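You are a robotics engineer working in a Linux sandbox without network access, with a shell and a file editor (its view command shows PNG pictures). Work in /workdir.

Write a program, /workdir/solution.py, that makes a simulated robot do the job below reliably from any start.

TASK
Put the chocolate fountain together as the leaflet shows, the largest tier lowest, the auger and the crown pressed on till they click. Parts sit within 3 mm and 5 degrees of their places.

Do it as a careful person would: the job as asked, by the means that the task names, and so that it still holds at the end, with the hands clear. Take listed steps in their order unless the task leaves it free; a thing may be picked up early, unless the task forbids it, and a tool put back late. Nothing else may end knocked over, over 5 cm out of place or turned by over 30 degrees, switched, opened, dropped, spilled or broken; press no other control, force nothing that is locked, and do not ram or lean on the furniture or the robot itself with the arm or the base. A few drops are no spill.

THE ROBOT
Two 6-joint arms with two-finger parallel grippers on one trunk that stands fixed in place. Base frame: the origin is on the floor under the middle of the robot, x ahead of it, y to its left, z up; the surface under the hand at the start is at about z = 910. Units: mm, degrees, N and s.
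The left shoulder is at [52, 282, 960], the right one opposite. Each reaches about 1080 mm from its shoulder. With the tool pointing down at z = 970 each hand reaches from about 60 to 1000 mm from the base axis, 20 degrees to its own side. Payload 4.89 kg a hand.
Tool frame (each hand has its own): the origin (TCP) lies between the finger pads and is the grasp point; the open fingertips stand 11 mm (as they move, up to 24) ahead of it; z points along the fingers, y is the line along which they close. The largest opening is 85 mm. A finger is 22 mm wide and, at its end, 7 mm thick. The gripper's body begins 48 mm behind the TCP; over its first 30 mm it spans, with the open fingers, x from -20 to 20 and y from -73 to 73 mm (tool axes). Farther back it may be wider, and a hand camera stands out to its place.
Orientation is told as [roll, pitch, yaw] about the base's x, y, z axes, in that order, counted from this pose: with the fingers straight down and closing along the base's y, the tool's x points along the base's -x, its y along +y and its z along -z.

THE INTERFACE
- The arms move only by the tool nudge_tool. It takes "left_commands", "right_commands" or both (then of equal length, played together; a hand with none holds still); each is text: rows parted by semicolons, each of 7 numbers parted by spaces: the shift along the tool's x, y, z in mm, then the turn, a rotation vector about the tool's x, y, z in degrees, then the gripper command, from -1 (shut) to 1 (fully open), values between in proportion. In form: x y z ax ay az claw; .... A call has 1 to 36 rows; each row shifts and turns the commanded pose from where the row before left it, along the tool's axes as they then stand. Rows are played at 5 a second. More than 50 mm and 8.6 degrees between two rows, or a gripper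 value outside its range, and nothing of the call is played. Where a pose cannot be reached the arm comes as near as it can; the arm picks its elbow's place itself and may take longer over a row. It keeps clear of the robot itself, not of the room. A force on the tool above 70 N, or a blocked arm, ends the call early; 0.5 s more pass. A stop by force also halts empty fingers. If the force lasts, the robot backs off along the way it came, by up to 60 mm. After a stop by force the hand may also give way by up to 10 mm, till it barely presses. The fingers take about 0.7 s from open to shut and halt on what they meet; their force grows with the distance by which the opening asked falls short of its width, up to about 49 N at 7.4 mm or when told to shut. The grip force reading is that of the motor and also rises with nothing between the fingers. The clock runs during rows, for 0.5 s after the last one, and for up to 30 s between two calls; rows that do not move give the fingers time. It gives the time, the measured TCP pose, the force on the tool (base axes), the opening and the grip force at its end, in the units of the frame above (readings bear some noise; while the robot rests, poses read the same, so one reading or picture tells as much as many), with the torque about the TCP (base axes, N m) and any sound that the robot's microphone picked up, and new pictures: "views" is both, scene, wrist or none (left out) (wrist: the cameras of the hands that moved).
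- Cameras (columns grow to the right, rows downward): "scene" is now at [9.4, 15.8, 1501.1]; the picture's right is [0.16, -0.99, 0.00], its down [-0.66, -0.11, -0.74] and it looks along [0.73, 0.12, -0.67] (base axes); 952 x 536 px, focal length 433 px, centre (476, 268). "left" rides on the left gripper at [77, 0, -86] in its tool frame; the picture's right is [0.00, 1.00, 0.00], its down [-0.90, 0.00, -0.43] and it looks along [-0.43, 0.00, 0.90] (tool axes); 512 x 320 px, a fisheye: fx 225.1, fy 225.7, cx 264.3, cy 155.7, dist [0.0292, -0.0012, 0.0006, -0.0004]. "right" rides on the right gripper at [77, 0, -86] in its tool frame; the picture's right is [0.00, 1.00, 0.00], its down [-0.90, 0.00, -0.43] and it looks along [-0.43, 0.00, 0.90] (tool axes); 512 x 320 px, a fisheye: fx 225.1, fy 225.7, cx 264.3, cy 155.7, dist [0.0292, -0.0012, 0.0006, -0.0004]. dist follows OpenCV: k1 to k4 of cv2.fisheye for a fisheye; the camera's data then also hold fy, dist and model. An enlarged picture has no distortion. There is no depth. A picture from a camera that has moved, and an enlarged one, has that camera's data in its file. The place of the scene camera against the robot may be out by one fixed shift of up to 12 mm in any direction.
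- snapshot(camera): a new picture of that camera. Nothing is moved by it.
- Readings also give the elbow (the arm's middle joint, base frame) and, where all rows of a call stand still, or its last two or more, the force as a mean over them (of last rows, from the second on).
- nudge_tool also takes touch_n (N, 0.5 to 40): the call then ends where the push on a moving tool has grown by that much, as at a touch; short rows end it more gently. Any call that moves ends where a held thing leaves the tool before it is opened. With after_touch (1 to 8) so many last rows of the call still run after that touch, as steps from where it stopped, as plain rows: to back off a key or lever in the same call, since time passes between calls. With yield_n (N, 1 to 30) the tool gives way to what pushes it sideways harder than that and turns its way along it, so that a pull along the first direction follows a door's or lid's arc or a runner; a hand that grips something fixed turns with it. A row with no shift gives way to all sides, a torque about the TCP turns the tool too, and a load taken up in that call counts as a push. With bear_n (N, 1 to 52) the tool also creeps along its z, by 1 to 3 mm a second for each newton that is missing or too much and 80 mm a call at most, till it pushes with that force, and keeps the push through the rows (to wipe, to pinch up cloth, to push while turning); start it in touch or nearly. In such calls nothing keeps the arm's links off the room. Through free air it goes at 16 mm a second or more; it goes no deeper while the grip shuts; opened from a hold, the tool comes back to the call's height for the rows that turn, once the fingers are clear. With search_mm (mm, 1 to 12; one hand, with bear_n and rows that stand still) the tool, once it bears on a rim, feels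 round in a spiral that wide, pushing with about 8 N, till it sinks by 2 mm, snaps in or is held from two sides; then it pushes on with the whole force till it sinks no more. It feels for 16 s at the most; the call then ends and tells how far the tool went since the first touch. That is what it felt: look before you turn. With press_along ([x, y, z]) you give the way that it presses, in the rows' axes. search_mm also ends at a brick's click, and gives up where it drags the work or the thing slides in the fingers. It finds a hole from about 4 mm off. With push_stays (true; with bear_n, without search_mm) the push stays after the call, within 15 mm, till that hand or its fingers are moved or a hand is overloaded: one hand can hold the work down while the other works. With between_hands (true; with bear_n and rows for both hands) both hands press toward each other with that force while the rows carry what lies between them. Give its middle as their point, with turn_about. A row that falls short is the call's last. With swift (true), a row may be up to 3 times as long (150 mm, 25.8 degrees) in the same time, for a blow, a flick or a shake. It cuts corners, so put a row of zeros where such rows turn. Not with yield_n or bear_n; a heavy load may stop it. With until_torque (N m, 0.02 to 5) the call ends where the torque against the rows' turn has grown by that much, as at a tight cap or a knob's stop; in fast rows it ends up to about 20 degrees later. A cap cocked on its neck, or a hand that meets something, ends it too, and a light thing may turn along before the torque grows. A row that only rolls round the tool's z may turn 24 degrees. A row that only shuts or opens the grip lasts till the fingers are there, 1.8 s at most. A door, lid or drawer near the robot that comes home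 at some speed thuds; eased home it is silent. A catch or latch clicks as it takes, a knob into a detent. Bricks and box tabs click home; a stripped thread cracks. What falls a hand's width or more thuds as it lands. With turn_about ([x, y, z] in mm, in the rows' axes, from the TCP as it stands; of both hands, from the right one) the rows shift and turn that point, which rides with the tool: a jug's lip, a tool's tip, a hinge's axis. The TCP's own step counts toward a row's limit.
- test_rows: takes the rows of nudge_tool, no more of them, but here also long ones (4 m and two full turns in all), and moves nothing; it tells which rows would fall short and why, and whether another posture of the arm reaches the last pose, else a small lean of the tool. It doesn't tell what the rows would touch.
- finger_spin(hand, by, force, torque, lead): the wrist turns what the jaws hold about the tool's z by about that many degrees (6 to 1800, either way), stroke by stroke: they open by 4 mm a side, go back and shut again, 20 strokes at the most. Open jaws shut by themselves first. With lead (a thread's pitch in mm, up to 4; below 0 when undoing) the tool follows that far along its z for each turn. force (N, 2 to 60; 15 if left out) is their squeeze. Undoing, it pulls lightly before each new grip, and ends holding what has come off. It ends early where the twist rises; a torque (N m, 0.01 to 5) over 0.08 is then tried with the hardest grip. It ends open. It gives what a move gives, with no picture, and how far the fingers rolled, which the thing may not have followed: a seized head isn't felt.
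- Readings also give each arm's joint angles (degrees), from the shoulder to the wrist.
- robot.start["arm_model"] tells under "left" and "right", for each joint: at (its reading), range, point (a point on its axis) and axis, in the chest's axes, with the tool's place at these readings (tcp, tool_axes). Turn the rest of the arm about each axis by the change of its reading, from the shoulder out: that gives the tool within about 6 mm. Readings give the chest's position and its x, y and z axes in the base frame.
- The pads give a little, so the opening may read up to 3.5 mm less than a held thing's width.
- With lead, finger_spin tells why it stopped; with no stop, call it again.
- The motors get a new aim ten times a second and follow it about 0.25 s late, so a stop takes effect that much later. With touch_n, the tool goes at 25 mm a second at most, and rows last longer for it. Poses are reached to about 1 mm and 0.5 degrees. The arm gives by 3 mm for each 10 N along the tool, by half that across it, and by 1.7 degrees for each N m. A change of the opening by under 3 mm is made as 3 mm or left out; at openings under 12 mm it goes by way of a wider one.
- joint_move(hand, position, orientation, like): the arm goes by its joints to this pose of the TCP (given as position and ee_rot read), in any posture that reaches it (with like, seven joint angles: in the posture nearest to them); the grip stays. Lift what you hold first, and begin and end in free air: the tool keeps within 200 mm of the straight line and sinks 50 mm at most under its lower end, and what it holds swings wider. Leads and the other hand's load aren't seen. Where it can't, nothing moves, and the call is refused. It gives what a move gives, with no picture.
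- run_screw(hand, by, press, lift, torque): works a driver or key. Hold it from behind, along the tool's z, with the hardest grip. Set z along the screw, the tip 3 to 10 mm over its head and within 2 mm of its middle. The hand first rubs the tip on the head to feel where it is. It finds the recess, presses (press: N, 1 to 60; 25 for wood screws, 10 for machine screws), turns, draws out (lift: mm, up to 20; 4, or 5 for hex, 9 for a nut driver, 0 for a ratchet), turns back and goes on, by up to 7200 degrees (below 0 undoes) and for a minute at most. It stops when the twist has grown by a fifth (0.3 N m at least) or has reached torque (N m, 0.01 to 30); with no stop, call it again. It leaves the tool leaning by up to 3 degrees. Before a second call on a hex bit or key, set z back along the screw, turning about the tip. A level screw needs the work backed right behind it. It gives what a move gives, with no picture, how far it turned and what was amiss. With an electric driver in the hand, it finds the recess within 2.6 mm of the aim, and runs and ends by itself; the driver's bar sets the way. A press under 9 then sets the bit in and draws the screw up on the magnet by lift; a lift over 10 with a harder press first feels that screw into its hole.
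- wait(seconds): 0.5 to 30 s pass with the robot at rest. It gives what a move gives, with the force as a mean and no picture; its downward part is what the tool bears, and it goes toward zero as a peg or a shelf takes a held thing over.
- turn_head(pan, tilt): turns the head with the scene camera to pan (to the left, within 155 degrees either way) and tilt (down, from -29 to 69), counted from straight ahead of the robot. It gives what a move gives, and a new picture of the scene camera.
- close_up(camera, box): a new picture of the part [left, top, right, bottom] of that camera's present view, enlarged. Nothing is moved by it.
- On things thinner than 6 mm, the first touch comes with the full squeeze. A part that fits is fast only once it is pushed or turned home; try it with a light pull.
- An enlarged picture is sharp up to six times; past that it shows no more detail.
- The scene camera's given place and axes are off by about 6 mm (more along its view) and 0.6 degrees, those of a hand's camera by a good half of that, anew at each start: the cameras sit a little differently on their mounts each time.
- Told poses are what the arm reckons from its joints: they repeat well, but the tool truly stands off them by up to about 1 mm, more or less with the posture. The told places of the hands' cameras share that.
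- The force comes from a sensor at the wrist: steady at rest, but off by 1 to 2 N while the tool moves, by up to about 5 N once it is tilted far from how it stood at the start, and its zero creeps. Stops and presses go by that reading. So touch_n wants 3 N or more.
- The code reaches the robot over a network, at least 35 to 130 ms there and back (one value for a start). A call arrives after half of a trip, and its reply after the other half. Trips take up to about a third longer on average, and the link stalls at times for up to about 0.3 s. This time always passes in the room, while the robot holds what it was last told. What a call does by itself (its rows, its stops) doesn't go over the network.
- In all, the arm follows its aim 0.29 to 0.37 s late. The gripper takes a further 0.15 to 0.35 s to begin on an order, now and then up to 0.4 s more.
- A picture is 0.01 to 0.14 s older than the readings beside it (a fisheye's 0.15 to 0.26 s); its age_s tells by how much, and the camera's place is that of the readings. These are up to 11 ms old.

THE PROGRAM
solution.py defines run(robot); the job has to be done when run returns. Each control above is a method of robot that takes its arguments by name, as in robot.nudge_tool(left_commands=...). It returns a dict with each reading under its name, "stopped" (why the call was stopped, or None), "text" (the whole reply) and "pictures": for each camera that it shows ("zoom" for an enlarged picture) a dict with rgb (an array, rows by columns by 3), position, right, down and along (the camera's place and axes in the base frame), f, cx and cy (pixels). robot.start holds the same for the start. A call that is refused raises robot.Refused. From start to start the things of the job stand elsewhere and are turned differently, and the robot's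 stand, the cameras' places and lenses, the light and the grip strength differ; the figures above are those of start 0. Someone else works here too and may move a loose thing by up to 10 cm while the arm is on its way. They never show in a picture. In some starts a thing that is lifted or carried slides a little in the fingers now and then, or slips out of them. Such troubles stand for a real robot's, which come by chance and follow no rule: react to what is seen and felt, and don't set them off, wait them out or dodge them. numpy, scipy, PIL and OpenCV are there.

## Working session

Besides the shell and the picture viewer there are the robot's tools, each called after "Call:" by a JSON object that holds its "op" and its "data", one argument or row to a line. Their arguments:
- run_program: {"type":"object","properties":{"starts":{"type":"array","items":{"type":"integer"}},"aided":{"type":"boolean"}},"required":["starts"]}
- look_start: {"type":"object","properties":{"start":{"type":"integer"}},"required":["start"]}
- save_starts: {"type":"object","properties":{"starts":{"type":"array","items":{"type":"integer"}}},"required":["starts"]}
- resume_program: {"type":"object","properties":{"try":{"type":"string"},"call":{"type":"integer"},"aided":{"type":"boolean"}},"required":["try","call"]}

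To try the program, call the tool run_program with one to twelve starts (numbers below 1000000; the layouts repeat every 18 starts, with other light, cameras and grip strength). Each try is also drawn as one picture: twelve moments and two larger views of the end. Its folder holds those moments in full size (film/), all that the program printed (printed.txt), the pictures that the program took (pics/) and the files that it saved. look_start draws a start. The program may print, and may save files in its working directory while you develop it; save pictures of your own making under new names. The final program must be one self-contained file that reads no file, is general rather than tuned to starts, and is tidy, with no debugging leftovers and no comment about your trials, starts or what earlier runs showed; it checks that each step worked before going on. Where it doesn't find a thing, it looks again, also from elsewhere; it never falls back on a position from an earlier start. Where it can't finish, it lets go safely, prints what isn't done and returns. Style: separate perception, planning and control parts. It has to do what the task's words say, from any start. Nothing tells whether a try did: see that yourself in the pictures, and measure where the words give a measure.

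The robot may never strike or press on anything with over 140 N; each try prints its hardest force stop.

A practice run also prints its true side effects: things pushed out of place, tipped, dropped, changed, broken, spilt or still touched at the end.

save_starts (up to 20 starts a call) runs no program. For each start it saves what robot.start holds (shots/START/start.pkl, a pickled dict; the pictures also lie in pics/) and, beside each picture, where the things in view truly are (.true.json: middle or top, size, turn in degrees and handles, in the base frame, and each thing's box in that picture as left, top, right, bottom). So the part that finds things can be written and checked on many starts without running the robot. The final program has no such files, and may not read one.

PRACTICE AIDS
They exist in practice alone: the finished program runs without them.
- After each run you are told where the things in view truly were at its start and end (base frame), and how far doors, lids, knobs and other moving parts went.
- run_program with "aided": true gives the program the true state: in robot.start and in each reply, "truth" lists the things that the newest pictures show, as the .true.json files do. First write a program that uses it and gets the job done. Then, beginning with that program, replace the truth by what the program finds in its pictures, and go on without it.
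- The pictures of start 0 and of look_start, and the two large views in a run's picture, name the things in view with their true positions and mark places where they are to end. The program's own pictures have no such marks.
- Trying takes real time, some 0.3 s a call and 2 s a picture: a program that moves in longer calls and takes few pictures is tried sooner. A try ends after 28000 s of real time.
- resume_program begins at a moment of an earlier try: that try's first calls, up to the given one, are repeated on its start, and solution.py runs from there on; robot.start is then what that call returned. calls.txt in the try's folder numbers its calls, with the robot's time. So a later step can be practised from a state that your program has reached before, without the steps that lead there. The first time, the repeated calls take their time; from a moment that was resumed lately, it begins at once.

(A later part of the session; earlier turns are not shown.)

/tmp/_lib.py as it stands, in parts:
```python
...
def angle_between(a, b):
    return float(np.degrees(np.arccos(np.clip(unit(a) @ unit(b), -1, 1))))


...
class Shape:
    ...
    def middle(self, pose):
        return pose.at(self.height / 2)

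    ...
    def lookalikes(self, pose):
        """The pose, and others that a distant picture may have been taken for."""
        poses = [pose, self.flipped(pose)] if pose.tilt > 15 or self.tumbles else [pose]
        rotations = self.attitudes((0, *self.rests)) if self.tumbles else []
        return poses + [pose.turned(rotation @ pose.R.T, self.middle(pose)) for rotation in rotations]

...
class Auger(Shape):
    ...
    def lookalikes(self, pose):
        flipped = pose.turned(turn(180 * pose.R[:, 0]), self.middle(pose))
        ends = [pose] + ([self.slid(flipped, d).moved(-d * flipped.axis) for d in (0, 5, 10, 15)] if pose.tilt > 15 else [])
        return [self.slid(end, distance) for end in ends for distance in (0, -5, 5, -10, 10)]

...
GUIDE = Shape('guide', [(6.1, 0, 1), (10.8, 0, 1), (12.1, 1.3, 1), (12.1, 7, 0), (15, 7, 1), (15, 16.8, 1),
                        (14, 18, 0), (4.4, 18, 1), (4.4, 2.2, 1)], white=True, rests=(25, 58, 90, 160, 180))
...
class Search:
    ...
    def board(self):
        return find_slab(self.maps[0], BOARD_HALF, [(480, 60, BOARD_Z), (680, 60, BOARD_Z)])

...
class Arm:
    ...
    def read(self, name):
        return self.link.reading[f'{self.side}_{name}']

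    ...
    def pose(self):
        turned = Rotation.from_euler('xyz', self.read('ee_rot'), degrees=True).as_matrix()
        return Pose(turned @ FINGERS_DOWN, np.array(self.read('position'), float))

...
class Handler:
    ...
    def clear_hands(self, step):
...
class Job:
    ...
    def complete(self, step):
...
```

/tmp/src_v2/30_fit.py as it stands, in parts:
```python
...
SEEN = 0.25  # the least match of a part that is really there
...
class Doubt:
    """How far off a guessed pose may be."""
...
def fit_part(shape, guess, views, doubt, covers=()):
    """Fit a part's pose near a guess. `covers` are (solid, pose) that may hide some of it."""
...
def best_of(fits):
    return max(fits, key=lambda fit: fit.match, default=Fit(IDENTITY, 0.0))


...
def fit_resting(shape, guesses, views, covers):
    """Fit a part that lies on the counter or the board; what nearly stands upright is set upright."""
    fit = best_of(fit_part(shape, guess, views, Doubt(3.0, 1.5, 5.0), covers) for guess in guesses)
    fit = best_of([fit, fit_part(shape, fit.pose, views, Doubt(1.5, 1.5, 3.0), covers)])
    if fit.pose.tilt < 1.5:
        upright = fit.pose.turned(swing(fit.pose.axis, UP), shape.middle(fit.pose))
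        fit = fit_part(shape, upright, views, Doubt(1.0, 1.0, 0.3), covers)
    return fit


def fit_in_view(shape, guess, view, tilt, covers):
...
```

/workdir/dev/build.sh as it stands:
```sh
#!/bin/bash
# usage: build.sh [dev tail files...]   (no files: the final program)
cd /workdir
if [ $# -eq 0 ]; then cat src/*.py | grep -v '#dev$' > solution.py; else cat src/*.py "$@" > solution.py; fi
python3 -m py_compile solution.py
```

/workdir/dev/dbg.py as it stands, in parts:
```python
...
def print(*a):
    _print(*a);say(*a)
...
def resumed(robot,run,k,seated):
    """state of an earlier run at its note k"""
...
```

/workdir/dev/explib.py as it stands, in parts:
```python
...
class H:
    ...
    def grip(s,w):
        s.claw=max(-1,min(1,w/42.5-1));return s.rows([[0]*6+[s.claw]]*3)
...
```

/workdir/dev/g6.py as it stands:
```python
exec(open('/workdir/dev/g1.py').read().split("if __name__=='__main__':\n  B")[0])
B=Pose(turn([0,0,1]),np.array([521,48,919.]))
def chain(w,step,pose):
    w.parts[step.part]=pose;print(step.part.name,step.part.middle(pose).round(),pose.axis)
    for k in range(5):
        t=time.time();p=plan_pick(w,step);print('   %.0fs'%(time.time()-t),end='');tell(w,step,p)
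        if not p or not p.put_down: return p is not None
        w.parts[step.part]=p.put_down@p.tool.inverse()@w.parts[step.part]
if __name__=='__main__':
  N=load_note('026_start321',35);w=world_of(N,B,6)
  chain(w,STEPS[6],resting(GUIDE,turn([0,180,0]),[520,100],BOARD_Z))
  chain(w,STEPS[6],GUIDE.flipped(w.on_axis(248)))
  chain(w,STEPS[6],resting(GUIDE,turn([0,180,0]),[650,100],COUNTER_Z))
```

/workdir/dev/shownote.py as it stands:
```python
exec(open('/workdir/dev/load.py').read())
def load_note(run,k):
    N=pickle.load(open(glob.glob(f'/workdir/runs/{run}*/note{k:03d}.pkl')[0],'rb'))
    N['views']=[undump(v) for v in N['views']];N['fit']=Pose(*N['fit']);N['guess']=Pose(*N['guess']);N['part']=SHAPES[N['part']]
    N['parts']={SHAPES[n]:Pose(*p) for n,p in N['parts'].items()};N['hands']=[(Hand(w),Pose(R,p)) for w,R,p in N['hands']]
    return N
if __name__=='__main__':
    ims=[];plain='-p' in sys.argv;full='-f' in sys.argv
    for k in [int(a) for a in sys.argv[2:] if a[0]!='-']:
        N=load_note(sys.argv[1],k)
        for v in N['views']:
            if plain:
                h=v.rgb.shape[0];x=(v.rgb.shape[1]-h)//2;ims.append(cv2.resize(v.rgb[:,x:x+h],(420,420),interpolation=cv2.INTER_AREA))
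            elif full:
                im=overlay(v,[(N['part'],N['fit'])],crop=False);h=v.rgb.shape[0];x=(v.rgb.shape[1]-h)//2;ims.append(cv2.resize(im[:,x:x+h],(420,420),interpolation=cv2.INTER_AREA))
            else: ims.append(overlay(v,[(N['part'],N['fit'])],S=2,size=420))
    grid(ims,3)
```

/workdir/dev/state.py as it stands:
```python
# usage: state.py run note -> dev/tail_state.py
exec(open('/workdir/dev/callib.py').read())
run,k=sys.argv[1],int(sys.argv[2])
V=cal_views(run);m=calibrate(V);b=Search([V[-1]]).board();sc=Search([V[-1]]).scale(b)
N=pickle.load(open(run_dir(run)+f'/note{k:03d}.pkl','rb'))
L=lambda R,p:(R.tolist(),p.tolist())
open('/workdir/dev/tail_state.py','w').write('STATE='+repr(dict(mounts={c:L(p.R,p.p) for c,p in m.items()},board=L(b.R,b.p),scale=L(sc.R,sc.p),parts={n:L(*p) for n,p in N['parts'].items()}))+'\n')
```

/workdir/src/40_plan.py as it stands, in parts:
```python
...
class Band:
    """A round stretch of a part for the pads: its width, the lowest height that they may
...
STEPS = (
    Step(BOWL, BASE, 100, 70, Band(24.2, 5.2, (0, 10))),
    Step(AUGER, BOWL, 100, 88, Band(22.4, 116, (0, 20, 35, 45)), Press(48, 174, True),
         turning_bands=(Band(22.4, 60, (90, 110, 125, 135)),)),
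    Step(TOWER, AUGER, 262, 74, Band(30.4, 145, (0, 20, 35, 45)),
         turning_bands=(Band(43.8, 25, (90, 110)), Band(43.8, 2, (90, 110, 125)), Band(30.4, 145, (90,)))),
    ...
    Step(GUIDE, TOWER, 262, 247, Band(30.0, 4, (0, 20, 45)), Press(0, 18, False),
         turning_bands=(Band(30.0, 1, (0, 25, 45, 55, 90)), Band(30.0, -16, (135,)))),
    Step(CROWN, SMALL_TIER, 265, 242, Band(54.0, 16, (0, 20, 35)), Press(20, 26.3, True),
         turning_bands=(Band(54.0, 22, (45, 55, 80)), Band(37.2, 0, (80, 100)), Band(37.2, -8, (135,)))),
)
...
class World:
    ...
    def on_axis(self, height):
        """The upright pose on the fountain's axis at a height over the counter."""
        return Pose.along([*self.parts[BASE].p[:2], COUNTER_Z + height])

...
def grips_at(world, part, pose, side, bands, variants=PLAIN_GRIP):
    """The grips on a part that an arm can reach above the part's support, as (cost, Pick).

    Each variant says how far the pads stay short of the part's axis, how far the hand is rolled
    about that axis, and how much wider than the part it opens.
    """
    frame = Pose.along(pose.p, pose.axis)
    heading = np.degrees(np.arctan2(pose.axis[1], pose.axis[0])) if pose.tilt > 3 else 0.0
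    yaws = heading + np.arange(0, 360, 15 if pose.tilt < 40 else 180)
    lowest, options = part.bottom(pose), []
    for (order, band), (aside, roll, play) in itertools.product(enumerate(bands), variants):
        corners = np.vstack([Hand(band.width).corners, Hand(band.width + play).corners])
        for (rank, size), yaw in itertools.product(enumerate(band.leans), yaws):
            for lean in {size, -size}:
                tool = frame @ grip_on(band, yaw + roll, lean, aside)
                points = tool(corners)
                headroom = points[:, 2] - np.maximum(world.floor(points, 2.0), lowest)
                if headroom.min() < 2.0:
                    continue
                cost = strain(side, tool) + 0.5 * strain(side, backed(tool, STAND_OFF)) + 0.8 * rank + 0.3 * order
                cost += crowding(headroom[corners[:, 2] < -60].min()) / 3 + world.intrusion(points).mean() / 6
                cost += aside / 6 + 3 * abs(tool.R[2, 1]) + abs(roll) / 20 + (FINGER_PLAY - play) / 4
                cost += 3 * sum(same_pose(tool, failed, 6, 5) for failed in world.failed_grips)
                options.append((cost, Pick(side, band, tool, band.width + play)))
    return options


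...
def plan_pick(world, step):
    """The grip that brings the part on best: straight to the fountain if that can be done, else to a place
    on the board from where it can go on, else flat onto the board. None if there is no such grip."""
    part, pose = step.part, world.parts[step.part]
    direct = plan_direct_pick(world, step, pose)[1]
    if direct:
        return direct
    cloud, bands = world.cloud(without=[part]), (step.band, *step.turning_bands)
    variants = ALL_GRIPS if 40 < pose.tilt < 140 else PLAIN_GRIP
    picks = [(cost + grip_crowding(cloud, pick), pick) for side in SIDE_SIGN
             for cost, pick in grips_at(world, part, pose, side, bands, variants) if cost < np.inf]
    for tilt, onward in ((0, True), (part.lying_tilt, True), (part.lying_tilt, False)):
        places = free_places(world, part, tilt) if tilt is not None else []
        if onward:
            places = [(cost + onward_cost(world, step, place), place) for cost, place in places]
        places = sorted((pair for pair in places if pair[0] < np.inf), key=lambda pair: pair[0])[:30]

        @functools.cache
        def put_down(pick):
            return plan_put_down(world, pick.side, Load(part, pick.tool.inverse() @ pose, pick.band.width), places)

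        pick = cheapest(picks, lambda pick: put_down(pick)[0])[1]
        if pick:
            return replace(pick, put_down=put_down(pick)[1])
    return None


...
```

```bash
cd /workdir; python3 - <<'E'
def rep(a,b):
    global s
    assert s.count(a)==1,(s.count(a),a)
    s=s.replace(a,b)
f='src/40_plan.py';s=open(f).read()
rep('''Band(30.0, -16, (135,)))),''','''Band(30.0, -16, (135,)), Band(30.0, -7, (180,)))),''')
rep('''Band(37.2, 0, (80, 100)), Band(37.2, -8, (135,)))),''','''Band(37.2, 0, (80, 100)), Band(37.2, -8, (135, 180)))),''')
rep('''    on the board from where it can go on, else flat onto the board. None if there is no such grip."""''','''    on the board from where it can go on, else to any free place there. None if there is no such grip."""''')
rep('''(part.lying_tilt, True), (part.lying_tilt, False)):''','''(part.lying_tilt, True), (part.lying_tilt, False), (round(pose.tilt / 90) * 90, False)):''')
rep('''15 if pose.tilt < 40 else 180)''','''180 if 40 < pose.tilt < 140 else 15)''')
open(f,'w').write(s)
E
python3 dev/g6.py; python3 dev/state.py 026_start321 47; cat > dev/tail_x.py <<'E'
def run(robot):
    job=resumed(robot,0,0,6);w=job.world
    job.lookout.shifts_at_fountain.update(scene=np.array([-4.6,2.4,.8]),left=np.array([.4,5.6,.1]),right=np.array([-3.2,2.2,1.1]))
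    w.parts[GUIDE]=w.on_axis(247)
    for step in STEPS[6:]: job.complete(step)
    job.handler.clear_hands(step)
E
dev/build.sh dev/dbg.py dev/tail_state.py dev/tail_x.py; sed -n 325,337p runs/026_start321/calls.txt
```

```text
guide [520. 100. 928.] [ 0.  0. -1.]
   15s   left 30.0 -16 open 46.0 lean 135 roll 0 tool [-0.69  0.17 -0.71] put (array([472.27,  32.3 , 934.79]), array([ 1., -0.,  0.]))
   2s   left 30.0 4 open 46.0 lean 45 roll 0 tool [-0.71  0.   -0.71] put (array([523.01, -66.98, 919.  ]), array([ 0., -0.,  1.]))
   0s   right 30.0 4 open 46.0 lean 0 roll 0 tool [ 0.  0. -1.] put None
guide [ 502. -344. 1173.] [ 0. -0. -1.]
   14s   right 30.0 -16 open 46.0 lean 135 roll 0 tool [-0.51  0.49 -0.71] put (array([512.59,  78.49, 934.79]), array([0.87, 0.5 , 0.  ]))
   2s   left 30.0 4 open 46.0 lean 45 roll 0 tool [-0.61 -0.35 -0.71] put (array([523.01, -66.98, 919.  ]), array([-0., -0.,  1.]))
   0s   right 30.0 4 open 46.0 lean 0 roll 0 tool [ 0.  0. -1.] put None
guide [650. 100. 919.] [ 0.  0. -1.]
   12s   right 30.0 -16 open 46.0 lean 135 roll -0 tool [ 0.69 -0.17 -0.71] put (array([512.59,  78.49, 934.79]), array([0.87, 0.5 , 0.  ]))
   2s   left 30.0 4 open 46.0 lean 45 roll 0 tool [-0.61 -0.35 -0.71] put (array([523.01, -66.98, 919.  ]), array([0., 0., 1.]))
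   0s   right 30.0 4 open 46.0 lean 0 roll 0 tool [ 0.  0. -1.] put None
325 680.1 s nudge_tool
326 682.5 s nudge_tool
327 684.0 s nudge_tool
328 686.5 s nudge_tool
329 689.0 s nudge_tool
330 689.0 s close_up
331 689.1 s close_up
332 689.2 s close_up
333 689.3 s close_up
334 689.4 s close_up
335 689.5 s close_up
336 696.4 s nudge_tool
337 696.5 s close_up
```

Call:
{"op": "resume_program", "data": {
  "try": "026_start321",
  "call": 329
}}

```text
start 321: the program ran to its end; ended at 1077 s after 167 calls; force stops 0; side effects: none; picture: runs/027_start321/film.png
truly, at the start (base frame, mm): fountain motor base middle [501.0, -349.0, 960.0], turned 11.0 degrees; fountain bowl middle [521.0, -148.0, 941.0], turned -89.0 degrees; fountain tower middle [588.0, 54.0, 1009.0], turned 108.0 degrees; large tier middle [479.0, 24.0, 934.0], turned -89.0 degrees; medium tier middle [469.0, 164.0, 934.0], turned -89.0 degrees; small tier middle [469.0, 328.0, 934.0], turned 139.0 degrees; auger guide middle [642.0, 221.0, 924.0], turned -88.0 degrees; auger middle [588.0, 108.0, 1006.0], turned -89.0 degrees; fountain crown middle [597.0, 325.0, 938.0], turned 135.0 degrees; fountain parts board middle [519.0, 47.0, 922.0], turned -89.0 degrees
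truly, at the end (base frame, mm): fountain motor base middle [502.0, -349.0, 960.0], turned 10.0 degrees; fountain bowl middle [502.0, -345.0, 1002.0], turned -99.0 degrees; fountain tower middle [502.0, -345.0, 1074.0], turned 70.0 degrees; large tier middle [501.0, -345.0, 1055.0], turned -78.0 degrees; medium tier middle [501.0, -345.0, 1091.0], turned -57.0 degrees; small tier middle [502.0, -345.0, 1125.0], turned 79.0 degrees; auger guide middle [501.0, -345.0, 1166.0], turned -135.0 degrees; auger middle [501.0, -345.0, 1085.0], turned -168.0 degrees; fountain crown middle [502.0, -345.0, 1171.0], turned 85.0 degrees; leaflet middle [542.0, -692.0, 1043.0], turned -88.0 degrees
truly, parts that move: baking top drawer slides from 0 (shut) to 355 (open) mm: 0 at the start, 0 to 0 on the way, 0 at the end; mill crank turns from 0 (shut) to 360 (open) degrees: 0 at the start, 0 to 0 on the way, 0 at the end; press arm turns from -62 (shut) to 0 (open) degrees: -61.8 at the start, -61.8 to -61.8 on the way, -61.8 at the end; mixing left drawer slides from 0 (shut) to 355 (open) mm: 0 at the start, 0 to 0 on the way, 0 at the end; baking second drawer slides from 0 (shut) to 355 (open) mm: 0 at the start, 0 to 0 on the way, 0 at the end; grounds drawer slides from 0 (shut) to 80 (open) mm: 0 at the start, 0 to 0 on the way, 0 at the end; kitchen scale tare button slides from 0 (shut) to 2 (open) mm: -0 at the start, -0 to -0 on the way, -0 at the end
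guide, attempt 1: the guide is not home
guide, attempt 2: the guide is not where it was
```

```bash
cd /workdir; grep -vE "shifts| own |  ->" runs/027_start321/log.txt | cut -c1-150
```

```text
[4] #1 see guide [ 498.78 -343.41 1182.18] d [-5.96  1.99 25.18] tilt 179.84 m 0.59 []
[4] on fountain [-5.96  1.99 25.18]
[4] guide, attempt 1: the guide is not home
[12] fountain [-4.66  2.42 -0.22] 0.32
[16] #2 see guide [ 498.71 -343.42 1182.15] d [-1.37 -0.44 25.15] tilt 179.94 m 0.59 []
[16] on fountain [-1.37 -0.44 25.15]
[21] #3 confirm guide [ 502.2  -345.24 1181.88] d [ 3.48 -1.82 -0.28] tilt 179.79 m 0.54 [0.42 0.63]
[24] #4 confirm guide [ 500.44 -345.16 1158.3 ] d [ -1.75   0.07 -23.58] tilt 2.34 m 0.40 [0.4  0.36]
[27] #5 confirm guide [ 502.02 -345.21 1181.92] d [ 1.57 -0.05 23.62] tilt 179.87 m 0.43 [0.22 0.63]
[30] #6 confirm guide [ 500.37 -345.08 1158.34] d [ -1.65   0.13 -23.58] tilt 2.21 m 0.41 [0.4  0.36]
[30] guide, attempt 2: the guide is not where it was
[38] fountain [-0.02 -0.03 -0.21] 0.33
[42] #7 see guide [ 498.77 -343.57 1182.16] d [-1.31 -0.59 25.16] tilt 179.58 m 0.58 []
[42] on fountain [-1.31 -0.59 25.16]
[46] #8 confirm guide [ 502.06 -345.44 1181.87] d [ 3.29 -1.87 -0.28] tilt 179.74 m 0.49 [0.38 0.58]
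[50] #9 confirm guide [ 501.14 -344.99 1182.41] d [-0.92  0.45  0.54] tilt 179.64 m 0.41 [0.3  0.49]
[55] gripped right 28.30 37.80 [ 0.2 -0.7 -0.3] [-0.36  0.14  0.1 ]
[60] put down [513.47  78.71 935.56] [ 0.4 -0.6  2.6]
[66] #10 confirm guide [515.16  77.81 934.  ] d [ 1.68 -0.9  -1.56] tilt 89.07 m 0.52 [0.31 0.63]
[71] gripped left 28.30 37.90 [ 2.  -0.3  1.7] [0.11 0.34 0.18]
[75] put down [522.75 -67.27 923.36] [-0.1  0.2  1.6]
[82] #11 confirm guide [525.91 -67.02 920.48] d [ 3.16  0.25 -2.88] tilt 1.81 m 0.60 [0.47 0.66]
[87] gripped right 28.30 37.50 [-0.4  1.4  0.6] [ 0.85  0.05 -0.21]
[94] #12 mate tower [ 500.56 -343.47  984.  ] d [ 0.47 -0.5   0.  ] tilt 0.00 m 0.41 []
[94] #13 held guide [ 498.37 -341.64 1195.31] d [-1.72  1.51 -1.83] tilt 1.27 m 0.60 []
[95] corrected [  2.18  -1.83 -13.31] 1.27 left [ 0.14 -0.53 -0.24] 0.14
[98] #14 mate tower [ 500.41 -343.53  984.  ] d [-0.15 -0.06  0.  ] tilt 0.00 m 0.56 []
[98] #15 held guide [ 500.32 -342.83 1182.32] d [-0.1   0.12  0.08] tilt 0.31 m 0.57 []
[99] corrected [ 0.09 -0.71 -0.32] 0.31 left [0.09 0.09 0.49] 0.09
[100] lower 240 False [ -0.79  -0.19 250.21] [-0.6  1.  -0.4]
[106] #16 see guide [ 499.93 -343.19 1160.25] d [-0.48  0.35  0.25] tilt 0.60 m 0.72 []
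[106] on fountain [-0.48  0.35  3.25]
[110] touched [-0.61  0.73  0.12]
[111] pressed [ 499.4 -343.  1199.1] [-2.9 -0.9 51.4] None None
[112] eased [ 499.6 -343.1 1199.2] [0.2 1.2 0.8]
[118] #17 see guide [ 499.65 -343.42 1156.9 ] d [-0.75  0.11 -3.1 ] tilt 0.47 m 0.70 []
[118] on fountain [-0.75  0.11 -0.1 ]
[122] #18 confirm crown [599.56 326.07 918.57] d [ 0.61  2.74 -1.11] tilt 0.04 m 0.42 [0.64 0.18]
[127] gripped right 53.50 37.70 [ 0.  -0.1  0.8] [ 0.49 -0.08  0.62]
[133] #19 mate small tier [ 500.8 -343.4 1110.4] d [0.39 0.13 0.  ] tilt 0.00 m 0.66 []
[133] #20 held crown [ 497.11 -341.93 1202.23] d [-3.28  1.47  0.83] tilt 0.25 m 0.69 []
[134] corrected [  3.69  -1.47 -17.23] 0.25 left [-0.02 -0.18  0.08] 0.43
[137] #21 mate small tier [ 500.73 -343.32 1110.4 ] d [-0.07  0.08  0.  ] tilt 0.00 m 0.66 []
[137] #22 held crown [ 500.64 -343.27 1184.71] d [-0.18 -0.05 -0.21] tilt 0.47 m 0.70 []
[138] corrected [ 0.09 -0.05  0.29] 0.47 left [ 0.1  -0.1  -0.32] 0.25
[139] lower 243 True [ -0.43   0.23 243.71] [-0.2  0.6  3.1]
[140] lower 238 False [ -0.63   0.23 243.71] [-0.1  0.9  2.1]
[141] pressed [ 500.5 -344.6 1191.7] [ 0.6  0.2 20. ] None None
[142] eased [ 500.  -344.9 1192.1] [1.  0.4 5.7]
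[148] #23 see crown [ 500.07 -343.32 1153.62] d [-0.66 -0.    1.62] tilt 0.26 m 0.71 []
[148] on fountain [-0.66 -0.    1.62]
[152] touched [ 0.07 -0.38 -0.35]
[153] HEARD snap
[153] pressed [ 500.8 -343.3 1201.6] [ 0.  -0.1 49.9] snap None
[154] eased [ 500.7 -343.3 1202.3] [0.4 0.8 3.6]
[160] #24 see crown [ 500.08 -343.27 1152.47] d [-0.65  0.04  0.47] tilt 0.20 m 0.67 []
[160] on fountain [-0.65  0.04  0.47]
```

```bash
cd /workdir; python3 - <<'E'
def rep(a,b):
    global s
    assert s.count(a)==1,(s.count(a),a)
    s=s.replace(a,b)
f='src/30_fit.py';s=open(f).read()
rep('''    """Fit a part that lies on the counter or the board; what nearly stands upright is set upright."""
    fit = best_of(fit_part(shape, guess, views, Doubt(3.0, 1.5, 5.0), covers) for guess in guesses)
''','''    """Fit a part that lies on the counter or the board; what nearly stands upright is set upright.

    The guesses are judged in each view alone, as the cameras may disagree by some mm.
    """
    doubt = Doubt(3.0, 1.5, 5.0)
    alone = {guess: [fit_part(shape, guess, [view], doubt, covers) for view in views] for guess in guesses}
    guess = max(guesses, key=lambda guess: sum(fit.match for fit in alone[guess]))
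    fit = best_of(fit_part(shape, start, views, doubt, covers) for start in [guess] + [fit.pose for fit in alone[guess]])
''')
open(f,'w').write(s)
E
cat > dev/g8.py <<'E'
exec(open('/workdir/dev/shownote.py').read().split("if __name__")[0])
logs=sorted(glob.glob('runs/02[2-7]*/log.txt'))[int(sys.argv[1])::2];n=0
for log in logs:
    run=log.split('/')[1]
    for l in open(log):
        if ' confirm ' not in l: continue
        k=int(l.split('#')[1].split()[0]);N=load_note(run,k);S=N['part'];V=N['views'];m0=float(l.split(' m ')[1].split()[0])
        cov=N['hands']+[(s,p) for s,p in N['parts'].items() if s is not S]
        f=fit_resting(S,S.lookalikes(N['guess']) if S is GUIDE else [N['guess']],V,cov);n+=1
        d=S.middle(f.pose)-S.middle(N['fit']);a=angle_between(f.pose.axis,N['fit'].axis)
        if np.linalg.norm(d)>2.5 or a>2.5 or f.match<m0-0.05 or (m0<0.3 and f.match>0.3): print(run,k,S.name,'d',d.round(1),'ang %.0f t%.0f m %.2f->%.2f'%(a,f.pose.tilt,m0,f.match),np.round(f.by_view,2),flush=True)
print(n)
E
export OMP_NUM_THREADS=1; (python3 dev/g8.py 0 > /tmp/a.txt &  python3 dev/g8.py 1 > /tmp/b.txt; wait); cat /tmp/a.txt /tmp/b.txt | sort
```

```text
022_start216 12 tower d [-3.3  0.4  4.3] ang 3 t0 m 0.26->0.28 [0.11 0.4 ]
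022_start216 31 small tier d [-0.   0.   0.1] ang 0 t11 m 0.55->0.47 [0.54 0.37]
022_start217 11 tower d [-0. -0. -0.] ang 0 t90 m 0.33->0.24 [0.36 0.11]
022_start218 5 auger d [-0.1 -0.   0. ] ang 0 t0 m 0.34->0.24 [0.42 0.02]
022_start221 1 bowl d [-0.1 -1.8  1.6] ang 5 t7 m 0.04->0.05 [0.06 0.04]
022_start223 16 tower d [-0.3  1.1 -1. ] ang 5 t99 m 0.07->0.08 [0.01 0.12]
022_start225 13 tower d [ 2.   2.7 -1. ] ang 0 t0 m 0.34->0.36 [0.56 0.15]
022_start225 35 small tier d [0.  2.9 0.7] ang 0 t0 m 0.41->0.43 [0.73 0.11]
022_start227 22 medium tier d [ 4.2  1.2 -1.3] ang 0 t0 m 0.33->0.38 [0.61 0.06]
022_start227 45 crown d [-3.5 -3.   6.1] ang 0 t0 m 0.39->0.41 [0.69 0.1 ]
022_start230 30 guide d [ 0.2  3.5 -1.9] ang 0 t0 m 0.44->0.47 [0.82 0.1 ]
022_start230 37 crown d [ 0.5 -1.6 -0.4] ang 5 t6 m 0.05->0.06 [0.04 0.08]
025_start1015 12 tower d [-0.9 -2.2 -0.3] ang 2 t91 m 0.18->0.38 [0.23 0.5 ]
025_start1015 28 medium tier d [ 2.4  3.3 -0.8] ang 3 t0 m 0.33->0.36 [0.56 0.07]
025_start1015 35 small tier d [-1.8  0.3  3.1] ang 1 t13 m 0.36->0.40 [0.67 0.09]
025_start1015 36 small tier d [-1.7  1.2  2.3] ang 1 t14 m 0.39->0.39 [0.66 0.1 ]
025_start1015 6 auger d [-4.7 -0.8  3. ] ang 0 t0 m 0.42->0.43 [0.12 0.59]
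025_start1123 13 tower d [ 2.6 -0.7 -2.7] ang 0 t90 m 0.38->0.40 [0.24 0.52]
025_start223 12 tower d [ 3.7 -1.2 -2.6] ang 1 t90 m 0.30->0.33 [0.08 0.55]
026_start307 10 tower d [ 2.2 -0.  -1.6] ang 0 t90 m 0.37->0.39 [0.29 0.47]
026_start307 11 tower d [-0. -0. -0.] ang 0 t91 m 0.33->0.25 [0.29 0.2 ]
026_start308 5 auger d [ 0.   0.  -0.3] ang 0 t0 m 0.40->0.29 [0.44 0.1 ]
026_start309 11 tower d [-0.1  0.   0.2] ang 0 t90 m 0.38->0.22 [0.38 0.02]
026_start309 30 guide d [ 0.2 -0.2 -0. ] ang 4 t0 m 0.47->0.47 [0.22 0.65]
026_start309 31 guide d [0.  0.  0.1] ang 4 t0 m 0.48->0.48 [0.28 0.61]
026_start310 21 medium tier d [ 0.6 -0.2  0.4] ang 3 t3 m 0.39->0.41 [0.52 0.27]
026_start310 29 small tier d [ 0.  0. -0.] ang 0 t0 m 0.63->0.57 [0.69 0.02]
026_start314 11 tower d [0. 0. 0.] ang 0 t90 m 0.27->0.21 [0.31 0.08]
026_start321 21 medium tier d [-1.   1.4 -3.2] ang 0 t0 m 0.31->0.33 [0.53 0.1 ]
026_start321 28 small tier d [ 3.6  2.6 -4.6] ang 0 t0 m 0.36->0.38 [0.11 0.61]
026_start321 37 guide d [0.7 3.1 2.3] ang 1 t89 m 0.36->0.44 [0.15 0.65]
026_start321 38 guide d [ 4.9 -2.9  0.1] ang 179 t90 m 0.52->0.58 [0.71 0.  ]
026_start321 39 guide d [ 4.9 -2.9  0.1] ang 179 t90 m 0.53->0.59 [0.72 0.  ]
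026_start321 40 guide d [-4.4  1.8  3.5] ang 129 t90 m 0.29->0.58 [0.44 0.64]
026_start321 41 guide d [-4.3  1.9  3.6] ang 129 t90 m 0.28->0.58 [0.44 0.64]
026_start321 42 guide d [-4.   1.8  2.7] ang 132 t90 m 0.46->0.74 [0.74 0.5 ]
026_start321 48 guide d [ 0.  -0.   5.7] ang 180 t180 m 0.51->0.59 [0.52 0.61]
026_start323 5 auger d [-0.1 -0.   0. ] ang 0 t0 m 0.41->0.28 [0.49 0.02]
027_start321 4 guide d [ 2.1 -0.7  5.1] ang 178 t180 m 0.40->0.40 [0.17 0.61]
027_start321 6 guide d [0.4 0.1 6.1] ang 178 t180 m 0.41->0.40 [0.27 0.51]
185
192
```

```bash
cd /workdir; python3 - <<'E'
def rep(a,b):
    global s
    assert s.count(a)==1,(s.count(a),a)
    s=s.replace(a,b)
f='src/30_fit.py';s=open(f).read()
rep('''    The guesses are judged in each view alone, as the cameras may disagree by some mm.
''','''    The guesses, the likeliest first, are judged in each view alone, as the cameras may disagree by some mm.
''')
rep('''sum(fit.match for fit in alone[guess]))''','''sum(max(fit.match, SEEN) for fit in alone[guess]) + 0.05 * (guess is guesses[0]))''')
open(f,'w').write(s)
s=open('dev/g8.py').read()
s=s.replace("' confirm ' not in l","' confirm guide' not in l")
open('dev/g8.py','w').write(s)
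E
export OMP_NUM_THREADS=1; (python3 dev/g8.py 0 > /tmp/a.txt &  python3 dev/g8.py 1 > /tmp/b.txt; wait); cat /tmp/a.txt /tmp/b.txt | sort; dev/build.sh dev/dbg.py
```

```text
022_start230 30 guide d [ 0.2  3.5 -1.9] ang 0 t0 m 0.44->0.47 [0.82 0.1 ]
026_start309 30 guide d [ 0.2 -0.2 -0. ] ang 4 t0 m 0.47->0.47 [0.22 0.65]
026_start309 31 guide d [0.  0.  0.1] ang 4 t0 m 0.48->0.48 [0.28 0.61]
026_start321 37 guide d [0.7 3.1 2.3] ang 1 t89 m 0.36->0.44 [0.15 0.65]
026_start321 40 guide d [-4.4  1.8  3.5] ang 129 t90 m 0.29->0.58 [0.44 0.64]
026_start321 41 guide d [-4.3  1.9  3.6] ang 129 t90 m 0.28->0.58 [0.44 0.64]
026_start321 42 guide d [-4.   1.8  2.7] ang 132 t90 m 0.46->0.74 [0.74 0.5 ]
026_start321 48 guide d [ 0.  -0.   5.7] ang 180 t180 m 0.51->0.59 [0.52 0.61]
027_start321 4 guide d [ 2.1 -0.7  5.1] ang 178 t180 m 0.40->0.40 [0.17 0.61]
027_start321 6 guide d [0.4 0.1 6.1] ang 178 t180 m 0.41->0.40 [0.27 0.51]
27
38
```

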